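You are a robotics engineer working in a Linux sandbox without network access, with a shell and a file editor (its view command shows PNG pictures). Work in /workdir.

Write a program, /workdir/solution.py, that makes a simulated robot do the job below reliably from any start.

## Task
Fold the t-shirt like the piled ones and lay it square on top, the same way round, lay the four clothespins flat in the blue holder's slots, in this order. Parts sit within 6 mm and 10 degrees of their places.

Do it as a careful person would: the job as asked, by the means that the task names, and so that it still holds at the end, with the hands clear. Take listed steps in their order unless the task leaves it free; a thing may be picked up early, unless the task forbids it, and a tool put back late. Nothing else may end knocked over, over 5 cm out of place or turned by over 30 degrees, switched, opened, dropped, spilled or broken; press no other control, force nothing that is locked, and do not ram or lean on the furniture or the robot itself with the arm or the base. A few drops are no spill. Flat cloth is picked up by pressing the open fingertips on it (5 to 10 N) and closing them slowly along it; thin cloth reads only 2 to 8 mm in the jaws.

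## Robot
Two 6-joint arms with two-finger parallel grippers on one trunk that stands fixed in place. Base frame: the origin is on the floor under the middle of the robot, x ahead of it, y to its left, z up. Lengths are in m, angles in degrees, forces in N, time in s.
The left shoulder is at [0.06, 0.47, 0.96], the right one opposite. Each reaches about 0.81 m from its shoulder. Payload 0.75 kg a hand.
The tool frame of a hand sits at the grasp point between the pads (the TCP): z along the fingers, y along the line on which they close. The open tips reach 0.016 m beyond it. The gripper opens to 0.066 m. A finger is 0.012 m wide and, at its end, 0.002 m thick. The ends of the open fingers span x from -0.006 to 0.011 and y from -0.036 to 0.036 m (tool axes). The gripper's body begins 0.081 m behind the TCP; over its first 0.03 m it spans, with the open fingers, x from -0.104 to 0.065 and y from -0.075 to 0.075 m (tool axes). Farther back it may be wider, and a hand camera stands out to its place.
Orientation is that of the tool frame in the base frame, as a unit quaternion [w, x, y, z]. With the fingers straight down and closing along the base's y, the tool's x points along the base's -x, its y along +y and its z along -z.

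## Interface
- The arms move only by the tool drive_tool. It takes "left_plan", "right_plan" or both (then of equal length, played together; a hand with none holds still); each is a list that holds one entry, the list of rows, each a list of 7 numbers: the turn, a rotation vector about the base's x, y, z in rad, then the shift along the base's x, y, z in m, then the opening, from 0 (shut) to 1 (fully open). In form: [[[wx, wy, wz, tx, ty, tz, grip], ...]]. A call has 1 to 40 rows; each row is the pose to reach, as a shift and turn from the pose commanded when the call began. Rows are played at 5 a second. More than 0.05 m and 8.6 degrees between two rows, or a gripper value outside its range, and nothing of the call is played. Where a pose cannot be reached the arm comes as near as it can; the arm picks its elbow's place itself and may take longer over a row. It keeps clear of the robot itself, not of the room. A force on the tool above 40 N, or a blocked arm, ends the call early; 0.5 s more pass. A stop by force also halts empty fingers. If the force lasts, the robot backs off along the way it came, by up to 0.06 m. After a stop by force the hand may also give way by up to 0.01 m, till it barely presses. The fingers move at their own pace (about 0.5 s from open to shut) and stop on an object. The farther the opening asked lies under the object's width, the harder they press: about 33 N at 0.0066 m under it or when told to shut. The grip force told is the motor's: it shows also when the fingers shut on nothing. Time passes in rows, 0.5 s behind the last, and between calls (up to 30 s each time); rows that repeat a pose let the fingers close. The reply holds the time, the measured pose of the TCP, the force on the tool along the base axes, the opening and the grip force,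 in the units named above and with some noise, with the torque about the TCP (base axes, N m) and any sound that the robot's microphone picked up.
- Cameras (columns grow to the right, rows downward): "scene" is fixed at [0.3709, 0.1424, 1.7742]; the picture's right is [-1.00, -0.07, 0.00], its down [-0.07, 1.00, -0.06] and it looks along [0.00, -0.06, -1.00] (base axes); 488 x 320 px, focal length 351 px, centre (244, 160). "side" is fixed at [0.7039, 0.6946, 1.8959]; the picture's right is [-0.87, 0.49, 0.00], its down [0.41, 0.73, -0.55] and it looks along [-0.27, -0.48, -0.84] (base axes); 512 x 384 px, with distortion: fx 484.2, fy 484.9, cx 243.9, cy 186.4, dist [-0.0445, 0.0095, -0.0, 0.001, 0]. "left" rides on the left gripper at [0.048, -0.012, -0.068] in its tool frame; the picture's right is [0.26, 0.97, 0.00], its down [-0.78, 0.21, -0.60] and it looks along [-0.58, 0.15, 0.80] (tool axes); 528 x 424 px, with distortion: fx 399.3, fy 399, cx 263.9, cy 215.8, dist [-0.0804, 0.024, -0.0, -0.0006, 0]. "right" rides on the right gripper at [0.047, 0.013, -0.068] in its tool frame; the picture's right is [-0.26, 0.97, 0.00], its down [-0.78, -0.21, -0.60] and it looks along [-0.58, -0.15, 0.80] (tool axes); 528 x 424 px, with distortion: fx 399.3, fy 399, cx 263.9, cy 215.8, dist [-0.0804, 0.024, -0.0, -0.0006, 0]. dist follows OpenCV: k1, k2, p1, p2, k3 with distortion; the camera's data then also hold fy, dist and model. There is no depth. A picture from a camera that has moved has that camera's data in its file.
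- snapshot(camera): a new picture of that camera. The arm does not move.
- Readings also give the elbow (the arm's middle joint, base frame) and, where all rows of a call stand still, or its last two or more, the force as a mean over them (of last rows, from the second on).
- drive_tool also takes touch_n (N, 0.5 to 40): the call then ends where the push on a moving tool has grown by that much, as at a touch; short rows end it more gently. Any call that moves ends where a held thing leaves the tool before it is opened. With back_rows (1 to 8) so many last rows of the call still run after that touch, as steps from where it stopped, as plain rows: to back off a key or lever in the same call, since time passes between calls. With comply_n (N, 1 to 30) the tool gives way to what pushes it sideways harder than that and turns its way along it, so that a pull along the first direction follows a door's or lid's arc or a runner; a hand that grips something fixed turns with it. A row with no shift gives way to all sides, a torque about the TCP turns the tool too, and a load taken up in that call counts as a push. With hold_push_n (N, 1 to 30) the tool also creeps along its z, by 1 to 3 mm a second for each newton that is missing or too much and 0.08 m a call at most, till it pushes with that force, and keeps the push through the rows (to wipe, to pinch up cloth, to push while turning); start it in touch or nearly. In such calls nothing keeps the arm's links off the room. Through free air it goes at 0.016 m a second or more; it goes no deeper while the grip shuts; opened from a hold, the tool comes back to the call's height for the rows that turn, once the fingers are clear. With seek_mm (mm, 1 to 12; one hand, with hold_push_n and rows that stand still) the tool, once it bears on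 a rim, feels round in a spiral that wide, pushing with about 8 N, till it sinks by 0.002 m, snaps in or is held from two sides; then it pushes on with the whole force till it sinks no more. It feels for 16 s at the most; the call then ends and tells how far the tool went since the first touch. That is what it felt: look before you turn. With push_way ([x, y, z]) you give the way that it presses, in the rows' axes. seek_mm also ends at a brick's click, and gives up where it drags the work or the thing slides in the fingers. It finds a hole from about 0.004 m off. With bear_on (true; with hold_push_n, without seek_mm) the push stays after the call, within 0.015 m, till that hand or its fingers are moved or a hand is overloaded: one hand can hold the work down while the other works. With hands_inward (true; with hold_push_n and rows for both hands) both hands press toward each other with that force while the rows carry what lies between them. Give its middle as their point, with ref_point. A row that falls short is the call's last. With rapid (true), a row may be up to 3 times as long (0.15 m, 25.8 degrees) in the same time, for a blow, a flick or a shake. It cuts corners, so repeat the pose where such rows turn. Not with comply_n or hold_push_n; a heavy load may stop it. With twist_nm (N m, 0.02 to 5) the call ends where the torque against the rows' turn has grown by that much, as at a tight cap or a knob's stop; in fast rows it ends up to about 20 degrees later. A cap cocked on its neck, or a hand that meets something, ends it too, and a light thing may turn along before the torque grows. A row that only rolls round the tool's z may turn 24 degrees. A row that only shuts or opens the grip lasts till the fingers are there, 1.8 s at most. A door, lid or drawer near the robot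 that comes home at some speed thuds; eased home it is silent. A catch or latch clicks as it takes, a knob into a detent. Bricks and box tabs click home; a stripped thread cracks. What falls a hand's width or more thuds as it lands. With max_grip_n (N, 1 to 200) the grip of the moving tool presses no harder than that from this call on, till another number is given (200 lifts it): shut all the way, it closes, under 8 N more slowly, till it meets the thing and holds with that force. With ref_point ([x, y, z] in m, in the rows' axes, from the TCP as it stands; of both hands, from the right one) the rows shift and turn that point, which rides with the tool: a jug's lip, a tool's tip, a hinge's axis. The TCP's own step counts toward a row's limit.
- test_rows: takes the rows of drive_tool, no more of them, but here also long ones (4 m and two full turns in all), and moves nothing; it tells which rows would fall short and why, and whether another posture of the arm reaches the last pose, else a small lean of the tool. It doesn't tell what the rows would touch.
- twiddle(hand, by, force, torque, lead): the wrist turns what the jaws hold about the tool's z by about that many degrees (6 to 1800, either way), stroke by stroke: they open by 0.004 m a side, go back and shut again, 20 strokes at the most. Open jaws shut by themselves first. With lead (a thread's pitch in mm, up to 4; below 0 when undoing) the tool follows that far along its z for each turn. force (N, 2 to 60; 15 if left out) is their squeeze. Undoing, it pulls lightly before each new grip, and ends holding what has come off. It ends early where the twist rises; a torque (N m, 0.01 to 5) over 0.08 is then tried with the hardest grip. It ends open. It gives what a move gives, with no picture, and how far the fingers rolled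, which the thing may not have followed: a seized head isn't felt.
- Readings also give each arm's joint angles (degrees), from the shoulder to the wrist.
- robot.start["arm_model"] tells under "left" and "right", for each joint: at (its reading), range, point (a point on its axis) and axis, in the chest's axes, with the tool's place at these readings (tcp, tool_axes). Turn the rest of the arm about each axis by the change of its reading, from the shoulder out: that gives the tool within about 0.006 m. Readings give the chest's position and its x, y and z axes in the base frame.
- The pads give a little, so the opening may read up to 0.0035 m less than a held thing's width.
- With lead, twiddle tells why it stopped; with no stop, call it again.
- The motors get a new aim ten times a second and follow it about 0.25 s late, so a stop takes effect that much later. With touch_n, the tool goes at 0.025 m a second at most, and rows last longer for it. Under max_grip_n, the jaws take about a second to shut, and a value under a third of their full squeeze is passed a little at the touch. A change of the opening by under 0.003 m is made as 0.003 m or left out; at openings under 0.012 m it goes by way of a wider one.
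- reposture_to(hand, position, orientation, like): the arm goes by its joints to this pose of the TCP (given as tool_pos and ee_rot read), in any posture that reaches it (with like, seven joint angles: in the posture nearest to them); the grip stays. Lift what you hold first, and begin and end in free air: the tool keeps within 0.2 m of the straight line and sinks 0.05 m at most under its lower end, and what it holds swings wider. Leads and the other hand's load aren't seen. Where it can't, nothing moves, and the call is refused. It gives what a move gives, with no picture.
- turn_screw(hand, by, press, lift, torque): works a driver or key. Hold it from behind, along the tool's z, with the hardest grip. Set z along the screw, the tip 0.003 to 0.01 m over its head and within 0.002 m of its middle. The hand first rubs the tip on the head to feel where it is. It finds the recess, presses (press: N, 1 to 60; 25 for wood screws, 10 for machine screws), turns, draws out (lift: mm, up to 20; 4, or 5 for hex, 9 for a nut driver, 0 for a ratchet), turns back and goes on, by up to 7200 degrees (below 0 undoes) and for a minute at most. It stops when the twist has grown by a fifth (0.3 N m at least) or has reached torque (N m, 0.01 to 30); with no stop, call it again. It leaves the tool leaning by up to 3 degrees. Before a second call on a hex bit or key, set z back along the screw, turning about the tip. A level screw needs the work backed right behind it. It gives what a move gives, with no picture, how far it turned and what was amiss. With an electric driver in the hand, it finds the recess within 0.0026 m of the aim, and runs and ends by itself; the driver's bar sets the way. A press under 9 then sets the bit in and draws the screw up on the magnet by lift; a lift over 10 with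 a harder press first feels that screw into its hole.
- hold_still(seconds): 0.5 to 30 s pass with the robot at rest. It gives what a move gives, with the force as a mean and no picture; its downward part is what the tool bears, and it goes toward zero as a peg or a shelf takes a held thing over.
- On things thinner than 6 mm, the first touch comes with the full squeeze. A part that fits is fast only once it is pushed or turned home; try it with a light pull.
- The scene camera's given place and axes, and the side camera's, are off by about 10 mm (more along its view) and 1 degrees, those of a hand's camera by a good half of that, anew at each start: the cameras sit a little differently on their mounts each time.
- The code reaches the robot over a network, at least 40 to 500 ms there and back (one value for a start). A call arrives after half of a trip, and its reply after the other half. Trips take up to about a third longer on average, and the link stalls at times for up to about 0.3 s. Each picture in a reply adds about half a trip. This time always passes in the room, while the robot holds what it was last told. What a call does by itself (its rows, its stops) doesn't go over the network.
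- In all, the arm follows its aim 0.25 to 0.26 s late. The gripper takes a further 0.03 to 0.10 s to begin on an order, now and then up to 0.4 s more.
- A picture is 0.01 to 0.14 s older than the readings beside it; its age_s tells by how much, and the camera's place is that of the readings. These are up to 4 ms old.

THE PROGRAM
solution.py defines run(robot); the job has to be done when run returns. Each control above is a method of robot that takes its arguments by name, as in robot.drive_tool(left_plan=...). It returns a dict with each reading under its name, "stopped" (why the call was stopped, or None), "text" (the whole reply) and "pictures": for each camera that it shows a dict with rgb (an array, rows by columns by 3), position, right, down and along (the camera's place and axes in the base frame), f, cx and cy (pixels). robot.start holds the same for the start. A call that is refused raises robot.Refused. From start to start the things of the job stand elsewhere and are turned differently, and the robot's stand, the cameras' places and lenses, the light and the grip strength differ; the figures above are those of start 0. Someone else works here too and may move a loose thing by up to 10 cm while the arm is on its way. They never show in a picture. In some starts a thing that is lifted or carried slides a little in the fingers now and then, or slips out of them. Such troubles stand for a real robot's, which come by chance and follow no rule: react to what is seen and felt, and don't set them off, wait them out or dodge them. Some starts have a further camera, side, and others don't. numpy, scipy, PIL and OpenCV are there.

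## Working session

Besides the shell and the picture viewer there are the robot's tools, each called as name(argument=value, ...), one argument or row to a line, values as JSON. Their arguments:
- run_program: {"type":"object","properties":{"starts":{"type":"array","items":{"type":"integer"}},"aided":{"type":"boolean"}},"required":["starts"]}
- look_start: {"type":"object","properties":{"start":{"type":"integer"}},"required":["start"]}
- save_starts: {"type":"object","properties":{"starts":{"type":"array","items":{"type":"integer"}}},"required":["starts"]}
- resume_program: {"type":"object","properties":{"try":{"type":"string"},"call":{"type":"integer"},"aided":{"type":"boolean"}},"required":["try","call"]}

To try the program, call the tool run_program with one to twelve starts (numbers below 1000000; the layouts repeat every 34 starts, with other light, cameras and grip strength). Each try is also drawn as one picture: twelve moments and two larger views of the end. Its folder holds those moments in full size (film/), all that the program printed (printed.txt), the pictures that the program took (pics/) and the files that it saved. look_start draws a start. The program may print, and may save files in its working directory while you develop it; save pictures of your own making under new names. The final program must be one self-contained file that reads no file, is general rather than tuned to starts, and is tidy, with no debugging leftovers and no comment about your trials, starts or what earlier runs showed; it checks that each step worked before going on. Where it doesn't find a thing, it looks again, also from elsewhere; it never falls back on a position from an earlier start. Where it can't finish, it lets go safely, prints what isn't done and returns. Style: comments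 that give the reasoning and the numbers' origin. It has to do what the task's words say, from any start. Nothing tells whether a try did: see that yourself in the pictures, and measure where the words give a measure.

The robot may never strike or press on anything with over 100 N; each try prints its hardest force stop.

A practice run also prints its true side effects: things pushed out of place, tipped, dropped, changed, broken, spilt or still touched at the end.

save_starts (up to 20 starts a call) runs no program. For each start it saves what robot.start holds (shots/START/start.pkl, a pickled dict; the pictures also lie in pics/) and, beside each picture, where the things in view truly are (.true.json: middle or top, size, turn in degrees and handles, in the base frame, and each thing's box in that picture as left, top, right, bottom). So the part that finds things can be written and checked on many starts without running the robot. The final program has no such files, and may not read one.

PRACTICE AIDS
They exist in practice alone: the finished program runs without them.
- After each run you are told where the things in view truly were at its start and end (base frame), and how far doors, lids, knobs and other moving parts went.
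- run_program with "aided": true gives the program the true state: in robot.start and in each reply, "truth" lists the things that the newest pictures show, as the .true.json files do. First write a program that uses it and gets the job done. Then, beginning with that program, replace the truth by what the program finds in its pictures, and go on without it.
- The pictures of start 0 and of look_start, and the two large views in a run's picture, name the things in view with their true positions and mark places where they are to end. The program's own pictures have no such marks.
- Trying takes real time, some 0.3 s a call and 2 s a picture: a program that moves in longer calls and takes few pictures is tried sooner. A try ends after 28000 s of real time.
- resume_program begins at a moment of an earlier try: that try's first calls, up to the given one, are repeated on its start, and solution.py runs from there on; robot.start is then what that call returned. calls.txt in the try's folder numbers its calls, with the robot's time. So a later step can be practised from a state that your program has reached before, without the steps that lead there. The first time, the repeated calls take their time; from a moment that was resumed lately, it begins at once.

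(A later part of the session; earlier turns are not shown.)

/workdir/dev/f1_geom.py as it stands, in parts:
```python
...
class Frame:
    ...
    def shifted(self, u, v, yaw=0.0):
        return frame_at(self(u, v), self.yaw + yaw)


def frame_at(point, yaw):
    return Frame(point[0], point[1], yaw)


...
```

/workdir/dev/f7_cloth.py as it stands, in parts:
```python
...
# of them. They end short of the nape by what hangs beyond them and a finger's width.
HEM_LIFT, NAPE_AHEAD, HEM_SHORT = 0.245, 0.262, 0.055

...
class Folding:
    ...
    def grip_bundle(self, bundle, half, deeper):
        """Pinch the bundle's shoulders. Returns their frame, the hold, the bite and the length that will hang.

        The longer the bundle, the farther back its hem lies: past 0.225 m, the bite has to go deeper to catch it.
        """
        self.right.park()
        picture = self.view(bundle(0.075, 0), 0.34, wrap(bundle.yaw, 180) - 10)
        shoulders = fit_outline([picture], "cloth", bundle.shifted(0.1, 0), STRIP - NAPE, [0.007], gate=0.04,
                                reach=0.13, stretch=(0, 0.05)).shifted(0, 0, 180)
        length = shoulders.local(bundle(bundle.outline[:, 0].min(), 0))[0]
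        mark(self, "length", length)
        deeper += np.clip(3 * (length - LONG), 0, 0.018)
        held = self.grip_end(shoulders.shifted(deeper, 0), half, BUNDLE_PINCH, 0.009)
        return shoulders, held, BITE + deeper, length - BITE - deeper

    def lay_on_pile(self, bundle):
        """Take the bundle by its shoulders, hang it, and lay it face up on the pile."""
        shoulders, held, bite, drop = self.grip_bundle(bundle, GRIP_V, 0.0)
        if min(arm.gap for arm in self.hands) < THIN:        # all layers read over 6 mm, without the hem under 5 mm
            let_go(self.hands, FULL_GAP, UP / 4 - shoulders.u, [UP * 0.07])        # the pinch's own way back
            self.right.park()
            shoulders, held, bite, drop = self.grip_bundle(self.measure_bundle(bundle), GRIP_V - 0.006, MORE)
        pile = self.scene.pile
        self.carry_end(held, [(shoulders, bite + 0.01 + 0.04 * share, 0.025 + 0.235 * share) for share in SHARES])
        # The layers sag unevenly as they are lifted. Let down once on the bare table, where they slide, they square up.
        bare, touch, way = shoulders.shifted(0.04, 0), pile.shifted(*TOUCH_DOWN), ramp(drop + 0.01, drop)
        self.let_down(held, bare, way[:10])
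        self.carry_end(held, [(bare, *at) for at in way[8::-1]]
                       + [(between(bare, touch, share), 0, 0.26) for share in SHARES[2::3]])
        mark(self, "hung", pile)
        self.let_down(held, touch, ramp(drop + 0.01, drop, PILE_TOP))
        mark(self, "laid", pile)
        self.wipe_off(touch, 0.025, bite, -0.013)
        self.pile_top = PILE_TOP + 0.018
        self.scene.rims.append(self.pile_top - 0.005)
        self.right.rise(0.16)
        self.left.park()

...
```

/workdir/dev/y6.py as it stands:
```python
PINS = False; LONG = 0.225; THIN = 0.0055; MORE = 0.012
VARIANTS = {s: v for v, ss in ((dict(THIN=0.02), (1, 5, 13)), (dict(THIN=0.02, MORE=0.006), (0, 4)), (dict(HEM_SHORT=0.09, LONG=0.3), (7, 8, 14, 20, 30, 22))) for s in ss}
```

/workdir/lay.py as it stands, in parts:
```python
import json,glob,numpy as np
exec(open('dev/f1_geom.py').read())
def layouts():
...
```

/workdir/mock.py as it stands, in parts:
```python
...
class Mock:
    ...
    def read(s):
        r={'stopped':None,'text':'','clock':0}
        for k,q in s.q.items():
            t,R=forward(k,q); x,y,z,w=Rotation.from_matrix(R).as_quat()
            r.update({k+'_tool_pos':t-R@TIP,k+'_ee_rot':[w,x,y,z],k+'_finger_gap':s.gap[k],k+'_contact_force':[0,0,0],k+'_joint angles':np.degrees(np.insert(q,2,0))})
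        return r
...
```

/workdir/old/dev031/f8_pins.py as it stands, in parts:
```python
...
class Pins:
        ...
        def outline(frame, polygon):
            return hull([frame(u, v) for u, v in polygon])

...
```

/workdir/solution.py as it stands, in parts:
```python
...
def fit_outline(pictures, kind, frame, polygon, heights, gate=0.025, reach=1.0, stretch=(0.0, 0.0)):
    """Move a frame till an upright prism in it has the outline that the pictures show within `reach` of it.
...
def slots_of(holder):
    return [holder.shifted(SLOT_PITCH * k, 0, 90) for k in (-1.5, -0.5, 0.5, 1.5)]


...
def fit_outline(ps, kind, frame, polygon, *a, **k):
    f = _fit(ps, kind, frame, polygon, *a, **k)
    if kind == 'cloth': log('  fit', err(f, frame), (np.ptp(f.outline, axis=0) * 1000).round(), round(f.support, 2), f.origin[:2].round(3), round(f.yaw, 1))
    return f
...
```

```bash
cd /workdir; cat dev/f8_pins.py dev/f9_run.py; cat build.py; cat mock.py | head -80
```

```text
# ---------------------------------------------------------------- pins

PIN_GRIP = 0.009                       # fingertips over a pin's underside: in a slot they stay 2 mm over the ribs
PIN_OPENING = 0.03                     # 7 mm to spare on either side of a pin
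PIN_FORCE = 15                         # half the full squeeze: ample for a few grams, and a pin's jaws stay shut
PIN_REACH = 0.64                       # farther from a shoulder, the fingers lean too much to take a pin squarely
ROLL = 54                              # a square bar tips over past 45 degrees; the gripper still clears the table

# How a pin lies in the hand: how far its middle is ahead of the fingertips, their lean along it,
# and whether it lay on its side.
Hold = namedtuple("Hold", "ahead lean on_side")


def clearance(pin, polygons, half=0.042):
    """How far a pin's axis stays outside all of some convex polygons."""
    points = np.array([pin(u, 0)[:2] for u in (-half, 0, half)])
    return min((signed_distance(points, polygon).min() for polygon in polygons), default=1.0)


def lies_in(slot, pin, along, across):
    """Whether a pin's middle is this near a slot's along it, and both its ends this near across it."""
    ends = slot.local([pin(-0.03, 0), pin(0.03, 0)])
    return abs(ends[:, 0].mean()) < along and abs(ends[:, 1]).max() < across


def holds_pin(arm):
    """The jaws read 13.5 to 15.5 mm on a pin's middle, and 12 mm on its nose."""
    return 0.0128 < arm.gap < 0.021


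class Pins:
    """The work on the clothespins. The right arm does it; the left one brings in those that lie too far for it."""

    def __init__(self, left, right, scene):
        self.left, self.right, self.scene = left, right, scene
        self.put_off = []              # the places of pins that have given trouble

    def off_holder(self, pin):
        return signed_distance(self.scene.holder.local([pin.origin]), HOLDER)[0]

    def on_table(self, pins):
        """Those of some pins that lie neither on the holder nor, as a part of the print may seem to, on the pile."""
        return [pin for pin in pins if self.off_holder(pin) > 0.005
                and signed_distance(self.scene.pile.local([pin.origin]), PILE)[0] > -0.01]

    def trouble(self, pin):
        """Pins near the holder go first, and those that have given trouble last."""
        return self.off_holder(pin) + sum(apart(pin.origin, other.origin) < 0.018 for other in self.put_off)

    def arm_for(self, pin):
        far = self.right.distance(pin.origin) > max(PIN_REACH, self.left.distance(pin.origin))
        return self.left if far else self.right

    def look(self, arm, place, height=0.0, aside=0.03):
        """A close picture along a frame. The camera rides `aside` of what it shows; this puts it straight above."""
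        yaw = arm.easy_yaw(place.origin, place.yaw)
        arm.rise(0.12)
        return arm.view(place(0, 0, height) - unit(yaw + 90) * aside * MIRROR[arm.side], 0.23, yaw)

    def note_loose(self, picture, near):
        """Bring the list of loose pins up to date with a picture."""
        seen = self.on_table(find_pins(picture, near, 0.14))
        self.scene.loose = seen + [pin for pin in self.scene.loose
                                   if not nearest(seen, pin.origin, 0.018) and apart(pin.origin, near) > 0.018]

    def search(self, count):
        """Look over the table till this many loose pins are known."""
        for pictures in scan(self.right, self.scene.shirt):
            self.scene.holder = find_holder(pictures) or self.scene.holder
            self.scene.loose, sure = map(self.on_table, pins_in(pictures))
            if len(sure) >= count:
                self.scene.loose = sure
                return

    def pick(self, arm, pin, height=0.0):
        """Lift the pin at or near a frame. Returns its hold, or None if it was not got."""
        for _ in range(3):
            picture = self.look(arm, pin, height)
            self.note_loose(picture, pin.origin)
            seen = nearest(find_pins(picture, pin.origin, 0.08, height), pin.origin, 0.025)
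            if not seen:
                return None
            shift, pin = apart(seen.origin, pin.origin), seen
            if shift < 0.012:
                break
        yaw = arm.easy_yaw(pin.origin, pin.yaw)
        tip, R = arm.reaching(pin(0, 0, height + PIN_GRIP), tool_axes(yaw))
        arm.move([(tip + UP * 0.05, R)], PIN_OPENING / FULL_GAP)
        # A hand that stays high has a finger on something. On the holder, that may be a pin under this one.
        if arm.lower(tip, R, [0.028, 0.014, 0.005, 0.0]) or height:
            arm.set_gap(0, max_grip_n=PIN_FORCE)
        hold = Hold((pin.origin - arm.tip) @ unit(yaw),                # sideways, the jaws centre it
                    np.degrees(np.arctan2(arm.axes[:, 2] @ unit(yaw), -arm.axes[2, 2])),
                    pin_shape(picture, pin, height)[0] < FLAT_HOLLOW / 2)
        mark(self, "shape", (picture, pin, height))
        if holds_pin(arm):
            arm.rise(0.05)
        if not holds_pin(arm):
            self.release(arm)
            self.put_off.append(pin)
            return None
        self.scene.loose = [other for other in self.scene.loose if apart(other.origin, pin.origin) > 0.018]
        return hold

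    def laying_pose(self, arm, hold, place, height):
        """The pose that puts the held pin level at a frame, with its underside this high."""
        yaw = arm.easy_yaw(place.origin, place.yaw)
        return arm.reaching(place(0, 0, height + PIN_GRIP) - unit(yaw) * hold.ahead, tool_axes(yaw, hold.lean))

    def bring(self, arm, tip, R):
        """Carry the held pin to just over a pose. False if it slipped out on the way."""
        # Carried low, a pin that slips does not bounce far; near the pile it has to go higher.
        clear = signed_distance(self.scene.pile.local(np.linspace(arm.tip, tip, 12)), PILE).min()
        level = 0.05 if clear > 0.07 else 0.13
        arm.rise(level)
        arm.travel(np.r_[tip[:2], TABLE + level], R)
        arm.lower(tip, R, [0.025, 0.015])
        return arm.gap > 0.007

    def release(self, arm):
        """Let a pin go. Low down the jaws open only as wide as a slot: wedged in one, they would lift the holder."""
        tip, R = arm.tip, arm.axes
        arm.set_gap(max(arm.gap, 0.0178))
        arm.move([(tip + UP * 0.006, R)], pace=0.1)
        arm.set_gap(max(arm.gap, 0.026))
        arm.move([(tip + UP * up, R) for up in (0.02, 0.05)], pace=0.5)

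    def put_down(self, arm, hold, place):
        tip, R = self.laying_pose(arm, hold, place, 0.002)
        if self.bring(arm, tip, R):
            arm.lower(tip, R, [0.008, 0.003, 0.0])
            self.release(arm)
            self.note_loose(self.look(arm, place), place.origin)

    def sinks(self, tip, R):
        """Lower the held pin to a pose. False if it meets a rib 7 mm higher, which pushes back with about 10 N."""
        for height in (0.01, 0.004, 0.001):
            self.right.lower(tip, R, [height])
            mark(self, "sink", (tip, height))
            if self.right.force[2] > 7:
                return False
        return True

    def put_in_slot(self, hold, slot):
        """Set the held pin on a slot's floor; dropped from over the ribs, it may stay leaning on one."""
        right = self.right
        if not self.bring(right, *self.laying_pose(right, hold, slot, SLOT_FLOOR)):
            return
        for u, v in ((0, 0), (0.003, 0), (-0.003, 0), (0, 0.003), (0, -0.003)):
            tip, R = self.laying_pose(right, hold, slot.shifted(u, v), SLOT_FLOOR)
            if u or v:
                right.move([(right.tip + UP * 0.015, R), (tip + UP * 0.024, R), (tip + UP * 0.016, R)], pace=0.5)
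            if self.sinks(tip, R):
                return self.release(right)
        self.put_by_holder(hold)

    def roll_over(self, hold):
        """Lay the held pin down a quarter turn rolled: the hand leans across it till it stands on an edge, past its
        balance, and then draws the lower finger from under it."""
        right, place = self.right, self.place_by_holder(behind=0.16)
        if not place or abs(hold.lean) > 5:            # leaning along the pin as well, the gripper would meet the table
            return self.put_by_holder(hold)
        # The pin's lowest edge is 0.012 m under the fingertips; short of the table, it would tip back over them.
        tip, upright = place(0, 0, 0.0105), tool_axes(right.easy_yaw(place.origin, place.yaw))
        R = tipped(ROLL, place.yaw + 90) @ upright
        if self.bring(right, *right.reaching(tip + UP * 0.015, upright)):
            right.lower(tip, R, [0.03, 0.012, 0.004, 0.0])
            right.set_gap(0.021)
            right.move([(tip - place.v * 0.025, R)], pace=0.2)
            right.rise(0.1)
            right.move([right.reaching(right.tip, upright)])
            self.note_loose(self.look(right, place), place.origin)

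    def free_places(self, reaching, yaws, taken):
        """Frames on the table that some arms reach, with room for a pin and the fingers beside some polygons."""
        points = self.scene.holder.grid(0.3, 0.012).reshape(-1, 3)
        places = [frame_at(point, yaw) for point in points[signed_distance(points[:, :2], self.scene.table) < 0]
                  if point[0] > 0.26 and max(arm.distance(point) for arm in reaching) < PIN_REACH - 0.01
                  for yaw in yaws]
        return [place for place in places if clearance(place, taken, 0.03) > 0.026]

    def taken(self, but=None):
        """The polygons of what stands on the table, the flat shirt apart."""
        things = [(self.scene.holder, HOLDER), (self.scene.pile, PILE)]
        return [footprint(thing) for thing in things + [(pin, PIN) for pin in self.scene.loose if pin is not but]]

    def place_by_holder(self, behind=0.0):
        """The free place nearest the holder that has room for a leaning gripper so far `behind` it, or None."""
        taken, holder = self.taken(), self.scene.holder.origin
        places = sorted(self.free_places([self.right], (-90, -60, -30, 0), taken),
                        key=lambda place: apart(place.origin, holder))
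        for place in places:
            strips = [place.shifted(0, v) for v in np.linspace(0, -behind, 6)]
            if strips[-1].origin[0] > TRUNK + 0.02 and min(clearance(strip, taken) for strip in strips) > 0.025:
                return place

    def put_by_holder(self, hold):
        """Lay the held pin on the table, to be taken again after the others."""
        place = self.place_by_holder()
        if not place:
            raise Unfinished("there is no room to lay one of them down")
        self.put_down(self.right, hold, place)
        self.put_off.append(place)

    def set_aside(self, pin, areas=(), blocked=()):
        """Move a pin within the right arm's reach, off `blocked` and as far as possible out of `areas`.

        False if there is no better place for it.
        """
        arm = self.arm_for(pin)
        place = max(self.free_places([arm, self.right], (0, 90), self.taken(but=pin) + list(blocked)), default=None,
                    key=lambda place: min(clearance(place, areas), 0.05) - apart(place.origin, pin.origin) / 20)
        if not place or arm is self.right and clearance(place, areas) < clearance(pin, areas) + 0.01:
            return False
        if arm is self.left:
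            self.right.park()
        if hold := self.pick(arm, pin):
            self.put_down(arm, hold, place)
        if arm is self.left:
            arm.park()
        return True

    def clear_away(self, areas):
        """Move the loose pins out of some areas, as far as there is room for them beside the flat shirt."""
        shirt = footprint((self.scene.shirt, SHIRT))
        for _ in range(10):
            if len(self.scene.loose) < 4:
                self.search(4)
            pins = sorted(self.scene.loose, key=lambda pin: clearance(pin, areas))
            if not any(self.set_aside(pin, areas, [shirt]) for pin in pins if clearance(pin, areas) < 0):
                return

    def check_holder(self):
        """Look at the holder. Returns its empty slots, and the pins that lie on it clearly out of any slot."""
        for _ in range(4):
            picture = self.look(self.right, self.scene.holder.shifted(0, 0, 90), SLOT_FLOOR, aside=0)
            seen = find_holder([picture])
            if not seen:
                self.search(4)
                continue
            shift, self.scene.holder = apart(seen.origin, self.scene.holder.origin), seen
            if shift < 0.012:
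                break
        else:
            raise Unfinished("the holder was not found")
        self.note_loose(picture, seen.origin)
        slots, u, v = slots_of(seen), np.linspace(-0.04, 0.04, 40)[:, None, None], np.linspace(-0.006, 0.006, 7)[:, None]
        empty = [slot for slot in slots if picture.sample(picture.kinds["wood"], slot(u, v, 0.014)).mean() < 0.1]
        return empty, [pin for pin in find_pins(picture, seen.origin, 0.11, SLOT_FLOOR)
                       if self.off_holder(pin) < 0.005 and not any(lies_in(slot, pin, 0.01, 0.009) for slot in slots)]

    def misfit(self, slot):
        """Look at a slot from straight above. Returns None if a pin lies flat in it, else where to take one out.

        A pin that is off by more than the slot's play rides on its rim. Within one picture, that shows to 0.5 mm.
        """
        picture = self.look(self.right, slot, SLOT_FLOOR)
        holder = fit_outline([picture], "holder", self.scene.holder, HOLDER, [0.001, HOLDER_TOP])
        slot = nearest(slots_of(holder), slot.origin, 1.0)
        pin = measure_pin(picture, slot, SLOT_FLOOR)
        mark(self, "slot", (picture, slot, pin))
        if not pin:
            return slot
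        hollow, width = pin_shape(picture, pin, SLOT_FLOOR)
        return None if lies_in(slot, pin, 0.0033, 0.005) and hollow > FLAT_HOLLOW and width < FLAT_WIDTH else pin

    def take_out(self, pin):
        """Move a pin from the holder to the table, where it shows how it lies."""
        if hold := self.pick(self.right, pin, SLOT_FLOOR):
            self.put_by_holder(hold)

    def fill_slots(self):
        for _ in range(16):
            empty, astray = self.check_holder()
            mark(self, "holder", (self.scene.holder, empty, astray))
            if astray:
                self.take_out(astray[0])
                continue
            if not empty:
                return
            if not self.scene.loose:
                self.search(len(empty))
            pin = min(self.scene.loose, key=self.trouble, default=None)
            if not pin or self.arm_for(pin) is self.left and self.set_aside(pin):
                continue
            hold = self.pick(self.right, pin)
            if hold and hold.on_side:
                self.roll_over(hold)
            elif hold:
                self.put_in_slot(hold, empty[0])
        raise Unfinished("not all of them are in the holder")

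    def fill_holder(self):
        misfits = []
        for _ in range(TRIES):
            for pin in misfits:
                self.take_out(pin)
            self.fill_slots()
            misfits = list(filter(None, map(self.misfit, slots_of(self.scene.holder))))
            if not misfits:
                return
        raise Unfinished("not all of them seem to lie flat in their slots")
# ---------------------------------------------------------------- the job

def stand_clear(arms):
    """Set down what the hands hold, open them and park them."""
    for arm in arms:
        if arm.gap < 0.022 and arm.tip[2] > TABLE + 0.11:
            arm.move([arm.reaching(np.r_[arm.tip[:2], TABLE + 0.09], arm.axes)], touch_n=15)
    for arm in arms:
        arm.set_gap(max(arm.gap, 0.035))
    for arm in arms:
        arm.park()


def run(robot):
    reading = dict(robot.start)
    left, right = arms = Arm(robot, "left", reading), Arm(robot, "right", reading)
    try:
        scene = Scene(right, survey_shirt(robot, left, right))
        folding, pins = Folding(left, right, scene), Pins(left, right, scene)
        pins.clear_away(folding.work_areas())
        right.park()
    except (Unfinished, robot.Refused) as reason:
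        print(f"Neither the shirt nor the clothespins are done: {reason}")
        return stand_clear(arms)
    for step, what in ((folding.fold_and_lay, "The shirt is not folded onto the pile"),
                       (folding.return_pile, "The pile is not back in its place"),
                       (pins.fill_holder, "The clothespins are not done")):
        try:
            step()
        except (Unfinished, robot.Refused) as reason:
            print(f"{what}: {reason}")
        stand_clear(arms)
"""build.py part... : joins dev parts into solution.py ('f' = all final parts); start_id maps saved starts"""
import sys,glob,pickle,os,json
ids=json.load(open('ids.json'))
for f in glob.glob('shots/*/start.pkl'):
    s=int(f.split('/')[1])
    if s not in ids.values():
        ids['%.4f_%.4f_%.4f'%tuple(pickle.load(open(f,'rb'))['pictures']['scene']['position'])]=s
json.dump(ids,open('ids.json','w'))
files=[]
for p in sys.argv[1:]: files+=sorted(glob.glob('dev/f[0-9]*.py')) if p=='f' else sorted(glob.glob(f'dev/f[{p[1:]}]_*.py')) if p[0]=='f' else [f'dev/{p}.py']
src=''.join(open(f).read().rstrip('\n')+'\n\n\n' for f in files).rstrip('\n')+'\n'
if 'hooks' not in sys.argv and 'keepmarks' not in sys.argv: src=''.join(l for l in src.splitlines(True) if not l.lstrip().startswith('mark(self'))
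if 'start_id(' in src:
    src+=f"\nIDS={ids}\ndef start_id(robot):\n    return IDS.get('%.4f_%.4f_%.4f'%tuple(robot.start['pictures']['scene']['position']),-1)\n"
compile(src,'solution.py','exec')
open('solution.py','w').write(src)
"""mock.py layouts.. : runs the final parts on an ideal robot with flat drawn things; reports joint limits and clearances"""
import sys,glob,pickle,traceback,os
for f in sorted(glob.glob('dev/f[1-9]*.py')): exec(open(f).read())
import lay
LONG,THIN,MORE=.225,.0055,.012
np.set_printoptions(suppress=True,linewidth=170,precision=3,legacy='1.25')

def mark(job,tag,F):
    pass
ST=pickle.load(open('shots/0/start.pkl','rb'))
BODY=np.array([[x,y,z] for x in np.linspace(-.104,.065,9) for y in np.linspace(-.075,.075,7) for z in(-.081,-.111) if abs(x)<.035 or abs(y)<.035])-TIP
class Mock:
    def __init__(s,l):
        s.start=ST; s.q={k:np.radians(ST[k+'_joint angles'])[[0,1,3,4,5,6]] for k in SHOULDER}; s.cmd={k:forward(k,s.q[k]) for k in SHOULDER}
        s.gap={k:.066 for k in SHOULDER}; s.cloth=(l['S'],SHIRT); s.pile=l['P']; s.holder=frame_at(l['holder'][0]['centre'],l['holder'][0]['yaw'])
        s.pins=[frame_at(t['centre'],t['yaw']) for t in l['pins']]; s.held=None; s.stage='C'; s.worst={}; s.calls=s.pics=s.rows=0
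        s.mount={}
        for k in SHOULDER:
            p=Picture(ST['pictures'][k]); w,x,y,z=ST[k+'_ee_rot']; R=Rotation.from_quat([x,y,z,w]).as_matrix(); s.mount[k]=R.T@(p.place-ST[k+'_tool_pos']),R.T@p.axes
    def note(s,key,v):
        k=(s.stage,key); s.worst[k]=max(s.worst.get(k,-9e9),v)
    def read(s):
        r={'stopped':None,'text':'','clock':0}
        for k,q in s.q.items():
            t,R=forward(k,q); x,y,z,w=Rotation.from_matrix(R).as_quat()
            r.update({k+'_tool_pos':t-R@TIP,k+'_ee_rot':[w,x,y,z],k+'_finger_gap':s.gap[k],k+'_contact_force':[0,0,0],k+'_joint angles':np.degrees(np.insert(q,2,0))})
        return r
    def drive_tool(s,left_plan=None,right_plan=None,**o):
        s.calls+=1; plans={k:np.array(p[0]) for k,p in(('left',left_plan),('right',right_plan)) if p}; n=len(next(iter(plans.values()))); assert n<=40; s.rows+=n; c0=dict(s.cmd)
        for i in range(n):
            for k,rows in plans.items():
                row=rows[i]; prev=rows[i-1] if i else np.zeros(7); assert 0<=row[6]<=1,row
                assert np.linalg.norm(row[3:6]-prev[3:6])<=.05 and np.degrees(np.linalg.norm(rotvec(turn(row[:3])@turn(prev[:3]).T)))<=8.6
                t0,R0=c0[k]; R=turn(row[:3])@R0; t=t0-R0@TIP+row[3:6]+R@TIP; s.cmd[k]=t,R
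                g=inverse(k,t,R,s.q[k]); q=np.clip(s.q[k],g-DEAD_BAND,g+DEAD_BAND); step=np.degrees(abs(q-s.q[k]).max()); s.q[k]=q; d=np.degrees(q); t,R=forward(k,q); K=k[0]
                if os.environ.get('QQ')==s.stage and k=='left' and len(plans)==2: print('   ',d.round(),t.round(2),R[:,2].round(2))
                if abs(d[5])>165: s.note(K+'J7',abs(d[5]))
                if d[1]>70: s.note(K+'J2',d[1])
                if abs(d[3])>150: s.note(K+'J5',abs(d[3]))
                if abs(d[4])>110: s.note(K+'J6',abs(d[4]))
                if step>22: s.note(K+'step',step)
                if np.linalg.norm(t-s.cmd[k][0])>.02: s.note(K+'short',np.linalg.norm(t-s.cmd[k][0])*1000)
                B=t+BODY@R.T; low=B[:,2].min()-TABLE
                if low<.015: s.note(K+'low',-low*1000)
                if t[0]<.255 and t[2]<.9: s.note(K+'near',-t[0]*1000)
                if row[6]<.02 and s.gap[k]>.02 or (row[6]<.02 and s.gap[k]>0.0136):
                    p=nearest(s.pins,t,.012) if s.stage in 'KP' and t[2]<.76 else None
                    if p: s.held=p; s.by=k; s.trace.append(k[0]); s.pins.remove(p); s.rel=(R.T@(p.origin-t),R.T@p.u); s.gap[k]=.0135
                    else: s.gap[k]=.004
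                elif row[6]>=.02:
                    s.gap[k]=row[6]*.066
                    if s.held and k==s.by: s.pins.append(frame_at(t+R@s.rel[0],heading_of(R@s.rel[1]))); s.held=None
            (tl,Rl),(tr,Rr)=(forward(k,s.q[k]) for k in('left','right'))
            if np.linalg.norm(tl-tr)<.35:
                G=BODY
                dd=np.linalg.norm((tl+G@Rl.T)[:,None]-(tr+G@Rr.T),axis=-1).min()
                if dd<.03: s.note('hands',-dd*1000)
        if os.environ.get('Q')==s.stage: print(n,*[np.degrees(s.q[k]).round().astype(int) for k in plans],*[forward(k,s.q[k])[0].round(2) for k in plans])
        return s.read()
    def hold_still(s,seconds): return s.read()
    def snapshot(s,camera):
        s.pics+=1; d=dict(ST['pictures'][camera])
        if camera!='scene':
            t,R=forward(camera,s.q[camera]); A=R@s.mount[camera][1]; d.update(position=t+R@(s.mount[camera][0]-TIP),right=A[:,0],down=A[:,1],along=A[:,2])
        p=Picture(d); im=np.zeros_like(p.rgb)+np.uint8([190,190,140])
        def draw(F,P,h,c):
            pts=np.concatenate([np.linspace(a,b,12) for a,b in zip(P,np.roll(P,-1,0))]); W=F(pts[:,:1],pts[:,1:],h)
            if ((W-p.place)@p.axes[:,2]).min()>.02: cv2.fillPoly(im,[(p.pixels(W)*16).astype(np.int32)],c,cv2.LINE_AA,4)
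        draw(*s.cloth,.003,(200,110,40)); draw(s.pile,PILE,.03,(200,110,40))
        for h in(.001,.013): draw(s.holder,HOLDER,h,(40,70,140))
        for q in s.pins: draw(q,PIN,.008 if apart(q.origin,s.holder.origin)>.07 else .014,(190,155,90))
        if camera!='scene':
            m=cv2.erode(finger_mask(p,s.mount[camera],s.gap[camera]).astype(np.uint8),np.ones((9,9),np.uint8)); im[m>0]=20
        d['rgb']=im; s.last=im; return {**s.read(),'pictures':{camera:d}}
def after(cls,name,fn):
    f=getattr(cls,name)
    def g(self,*a):
        r=f(self,*a); fn(self,*a); return r
    setattr(cls,name,g)
after(Folding,'tuck_side',lambda self,sh,side: setattr(M,'cloth',(M.cloth[0],HALF_FOLDED if side>0 else STRIP)))
```

```bash
cd /workdir; cp -r dev old/dev043; python3 - <<'E'
import re
p='dev/f7_cloth.py'; s=open(p).read()
s=s.replace("deeper += np.clip(3 * (length - LONG), 0, 0.018)","deeper += np.clip(3 * (length - 0.225), 0, 0.018)")
s=s.replace("""        if min(arm.gap for arm in self.hands) < THIN:        # all layers read over 6 mm, without the hem under 5 mm
""","""        if min(arm.gap for arm in self.hands) < 0.0055:      # all layers read over 6 mm, without the hem under 5 mm
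""")
s=s.replace("GRIP_V - 0.006, MORE)","GRIP_V - 0.006, 0.006)")
s=s.replace("HEM_LIFT, NAPE_AHEAD, HEM_SHORT = 0.245, 0.262, 0.055","HEM_LIFT, NAPE_AHEAD, HEM_SHORT = 0.245, 0.262, 0.052")
open(p,'w').write(s)
E
echo "PINS = True
VARIANTS = {}" > dev/y6.py
grep -n "LONG\|THIN\|MORE" dev/f*.py dev/hooks.py dev/dbg.py; awk 'length>120 {print FILENAME": "FNR": "length": "$0}' dev/f[0-9]*.py
```

```text
dev/f2_cam.py: 64: 121:         around = np.where(holder, -1, cv2.morphologyEx(around, cv2.MORPH_OPEN, np.ones((71, 71))))     # wider than a pin
dev/f3_arm.py: 124: 124:         """drive_tool's rows for true poses; the joint commands and slack that they end on; where each joint last turned."""
dev/f7_cloth.py: 200: 121:             fitted = fit_outline(pictures, "cloth", frame.shifted(*middle), polygon - middle, [height], gate=gate, **how)
dev/f7_cloth.py: 206: 121:         """Fold a side of the shirt (1: the left one, -1: the right) onto its back: the hem's corner, then the sleeve."""
dev/f7_cloth.py: 366: 121:                 way[1:1] = [frame_at(goal.origin + [0.02, 0.06, 0], start.yaw + swing * share) for share in (0.05, 0.95)]
dev/f7_cloth.py: 456: 122:         """Nothing of the laid shirt may show more than 0.025 m outside the pile's outline, at whatever height it lies."""
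dev/f8_pins.py: 247: 121:         slots, u, v = slots_of(seen), np.linspace(-0.04, 0.04, 40)[:, None, None], np.linspace(-0.006, 0.006, 7)[:, None]
```

```bash
cd /workdir; python3 - <<'E'
def sub(p,a,b):
    s=open(p).read(); assert s.count(a)==1,(p,a); open(p,'w').write(s.replace(a,b))
sub('dev/f2_cam.py',"np.ones((71, 71))))     # wider than a pin","np.ones((71, 71))))    # wider than a pin")
sub('dev/f3_arm.py','''"""drive_tool's rows for true poses; the joint commands and slack that they end on; where each joint last turned."""''','''"""drive_tool's rows for true poses; the joint commands and slack at their end; where each joint last turned."""''')
sub('dev/f7_cloth.py','''            fitted = fit_outline(pictures, "cloth", frame.shifted(*middle), polygon - middle, [height], gate=gate, **how)''','''            fitted = fit_outline(pictures, "cloth", frame.shifted(*middle), polygon - middle, [height], gate, **how)''')
sub('dev/f7_cloth.py','''"""Fold a side of the shirt (1: the left one, -1: the right) onto its back: the hem's corner, then the sleeve."""''','''"""Fold a side of the shirt (1: left, -1: right) onto its back: the hem's corner, then the sleeve."""''')
sub('dev/f7_cloth.py','''                way[1:1] = [frame_at(goal.origin + [0.02, 0.06, 0], start.yaw + swing * share) for share in (0.05, 0.95)]''','''                way[1:1] = [frame_at(goal.origin + [0.02, 0.06, 0], start.yaw + swing * part) for part in (0.05, 0.95)]''')
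sub('dev/f7_cloth.py','''"""Nothing of the laid shirt may show more than 0.025 m outside the pile's outline, at whatever height it lies."""''','''"""Nothing of the laid shirt may show over 0.025 m outside the pile's outline, at whatever height it lies."""''')
sub('dev/f8_pins.py','''        slots, u, v = slots_of(seen), np.linspace(-0.04, 0.04, 40)[:, None, None], np.linspace(-0.006, 0.006, 7)[:, None]
''','''        slots = slots_of(seen)
        u, v = np.linspace(-0.04, 0.04, 40)[:, None, None], np.linspace(-0.006, 0.006, 7)[:, None]
''')
s=open('dev/f1_geom.py').read()
open('dev/f1_geom.py','w').write('''"""Fold the t-shirt onto its pile, then lay the four clothespins in the holder's slots.

The arms' readings are degrees off, so both arms are first calibrated on the flat shirt's outline. From then on
everything is found in the hand cameras' pictures, by colour and outline, just before it is touched.
"""
'''+s)
E
awk 'length>120 {print FILENAME": "FNR": "length": "$0}' dev/f[0-9]*.py; sed -i '/^LONG,THIN,MORE/d' mock.py; FULL=1 timeout 500 python3 mock.py 3 19 2>&1 | tail -20; python3 build.py f; python3 -m pyflakes solution.py 2>&1 | head; grep -n "mark(\|print(\|open(" solution.py; wc solution.py
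```

```text
3 parked 1 in [] y 0.16 ['r', 115, 9, 'r', 'r', 'r', 'r'] 384 87 2152 {'C:lJ6': 111, 'T:lJ6': 111}
19 parked 2 in [] y 0.16 ['l', 'r', 131, 10, 'r', 'r', 'r', 'r'] 433 101 2498 {'T:lJ6': 112}
python3.13: No module named pyflakes
131:def footprint(*things):
859:        self.table = footprint((shirt, SHIRT), (self.holder, HOLDER), (self.pile, PILE), *((pin, PIN) for pin in sure))
1533:        return [footprint(thing) for thing in things + [(pin, PIN) for pin in self.scene.loose if pin is not but]]
1573:        shirt = footprint((self.scene.shirt, SHIRT))
1674:        print(f"Neither the shirt nor the clothespins are done: {reason}")
1682:            print(f"{what}: {reason}")
 1683 11326 87218 solution.py
```

```bash
cd /workdir; cat > names.py <<'E'
import dis,builtins,types,importlib.util
spec=importlib.util.spec_from_file_location('s','solution.py'); m=importlib.util.module_from_spec(spec); spec.loader.exec_module(m)
src=open('solution.py').read(); used=set()
def walk(c):
    for i in dis.get_instructions(c):
        if i.opname in('LOAD_GLOBAL','LOAD_NAME'):
            used.add(i.argval)
            if i.opname=='LOAD_GLOBAL' and not hasattr(m,i.argval) and not hasattr(builtins,i.argval): print('undefined',i.argval,c.co_name)
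    for k in c.co_consts:
        if isinstance(k,types.CodeType): walk(k)
walk(compile(src,'s','exec'))
print('unused',[n for n in vars(m) if n not in used and not n.startswith('__')])
import re
for name in set(re.findall(r'    def (\w+)\(',src)):
    if len(re.findall(r'\b'+name+r'\b',src))<2 and not name.startswith('__'): print('unused method',name)
E
python3 names.py; cp solution.py old/final044.py
```

```text
unused ['run']
```

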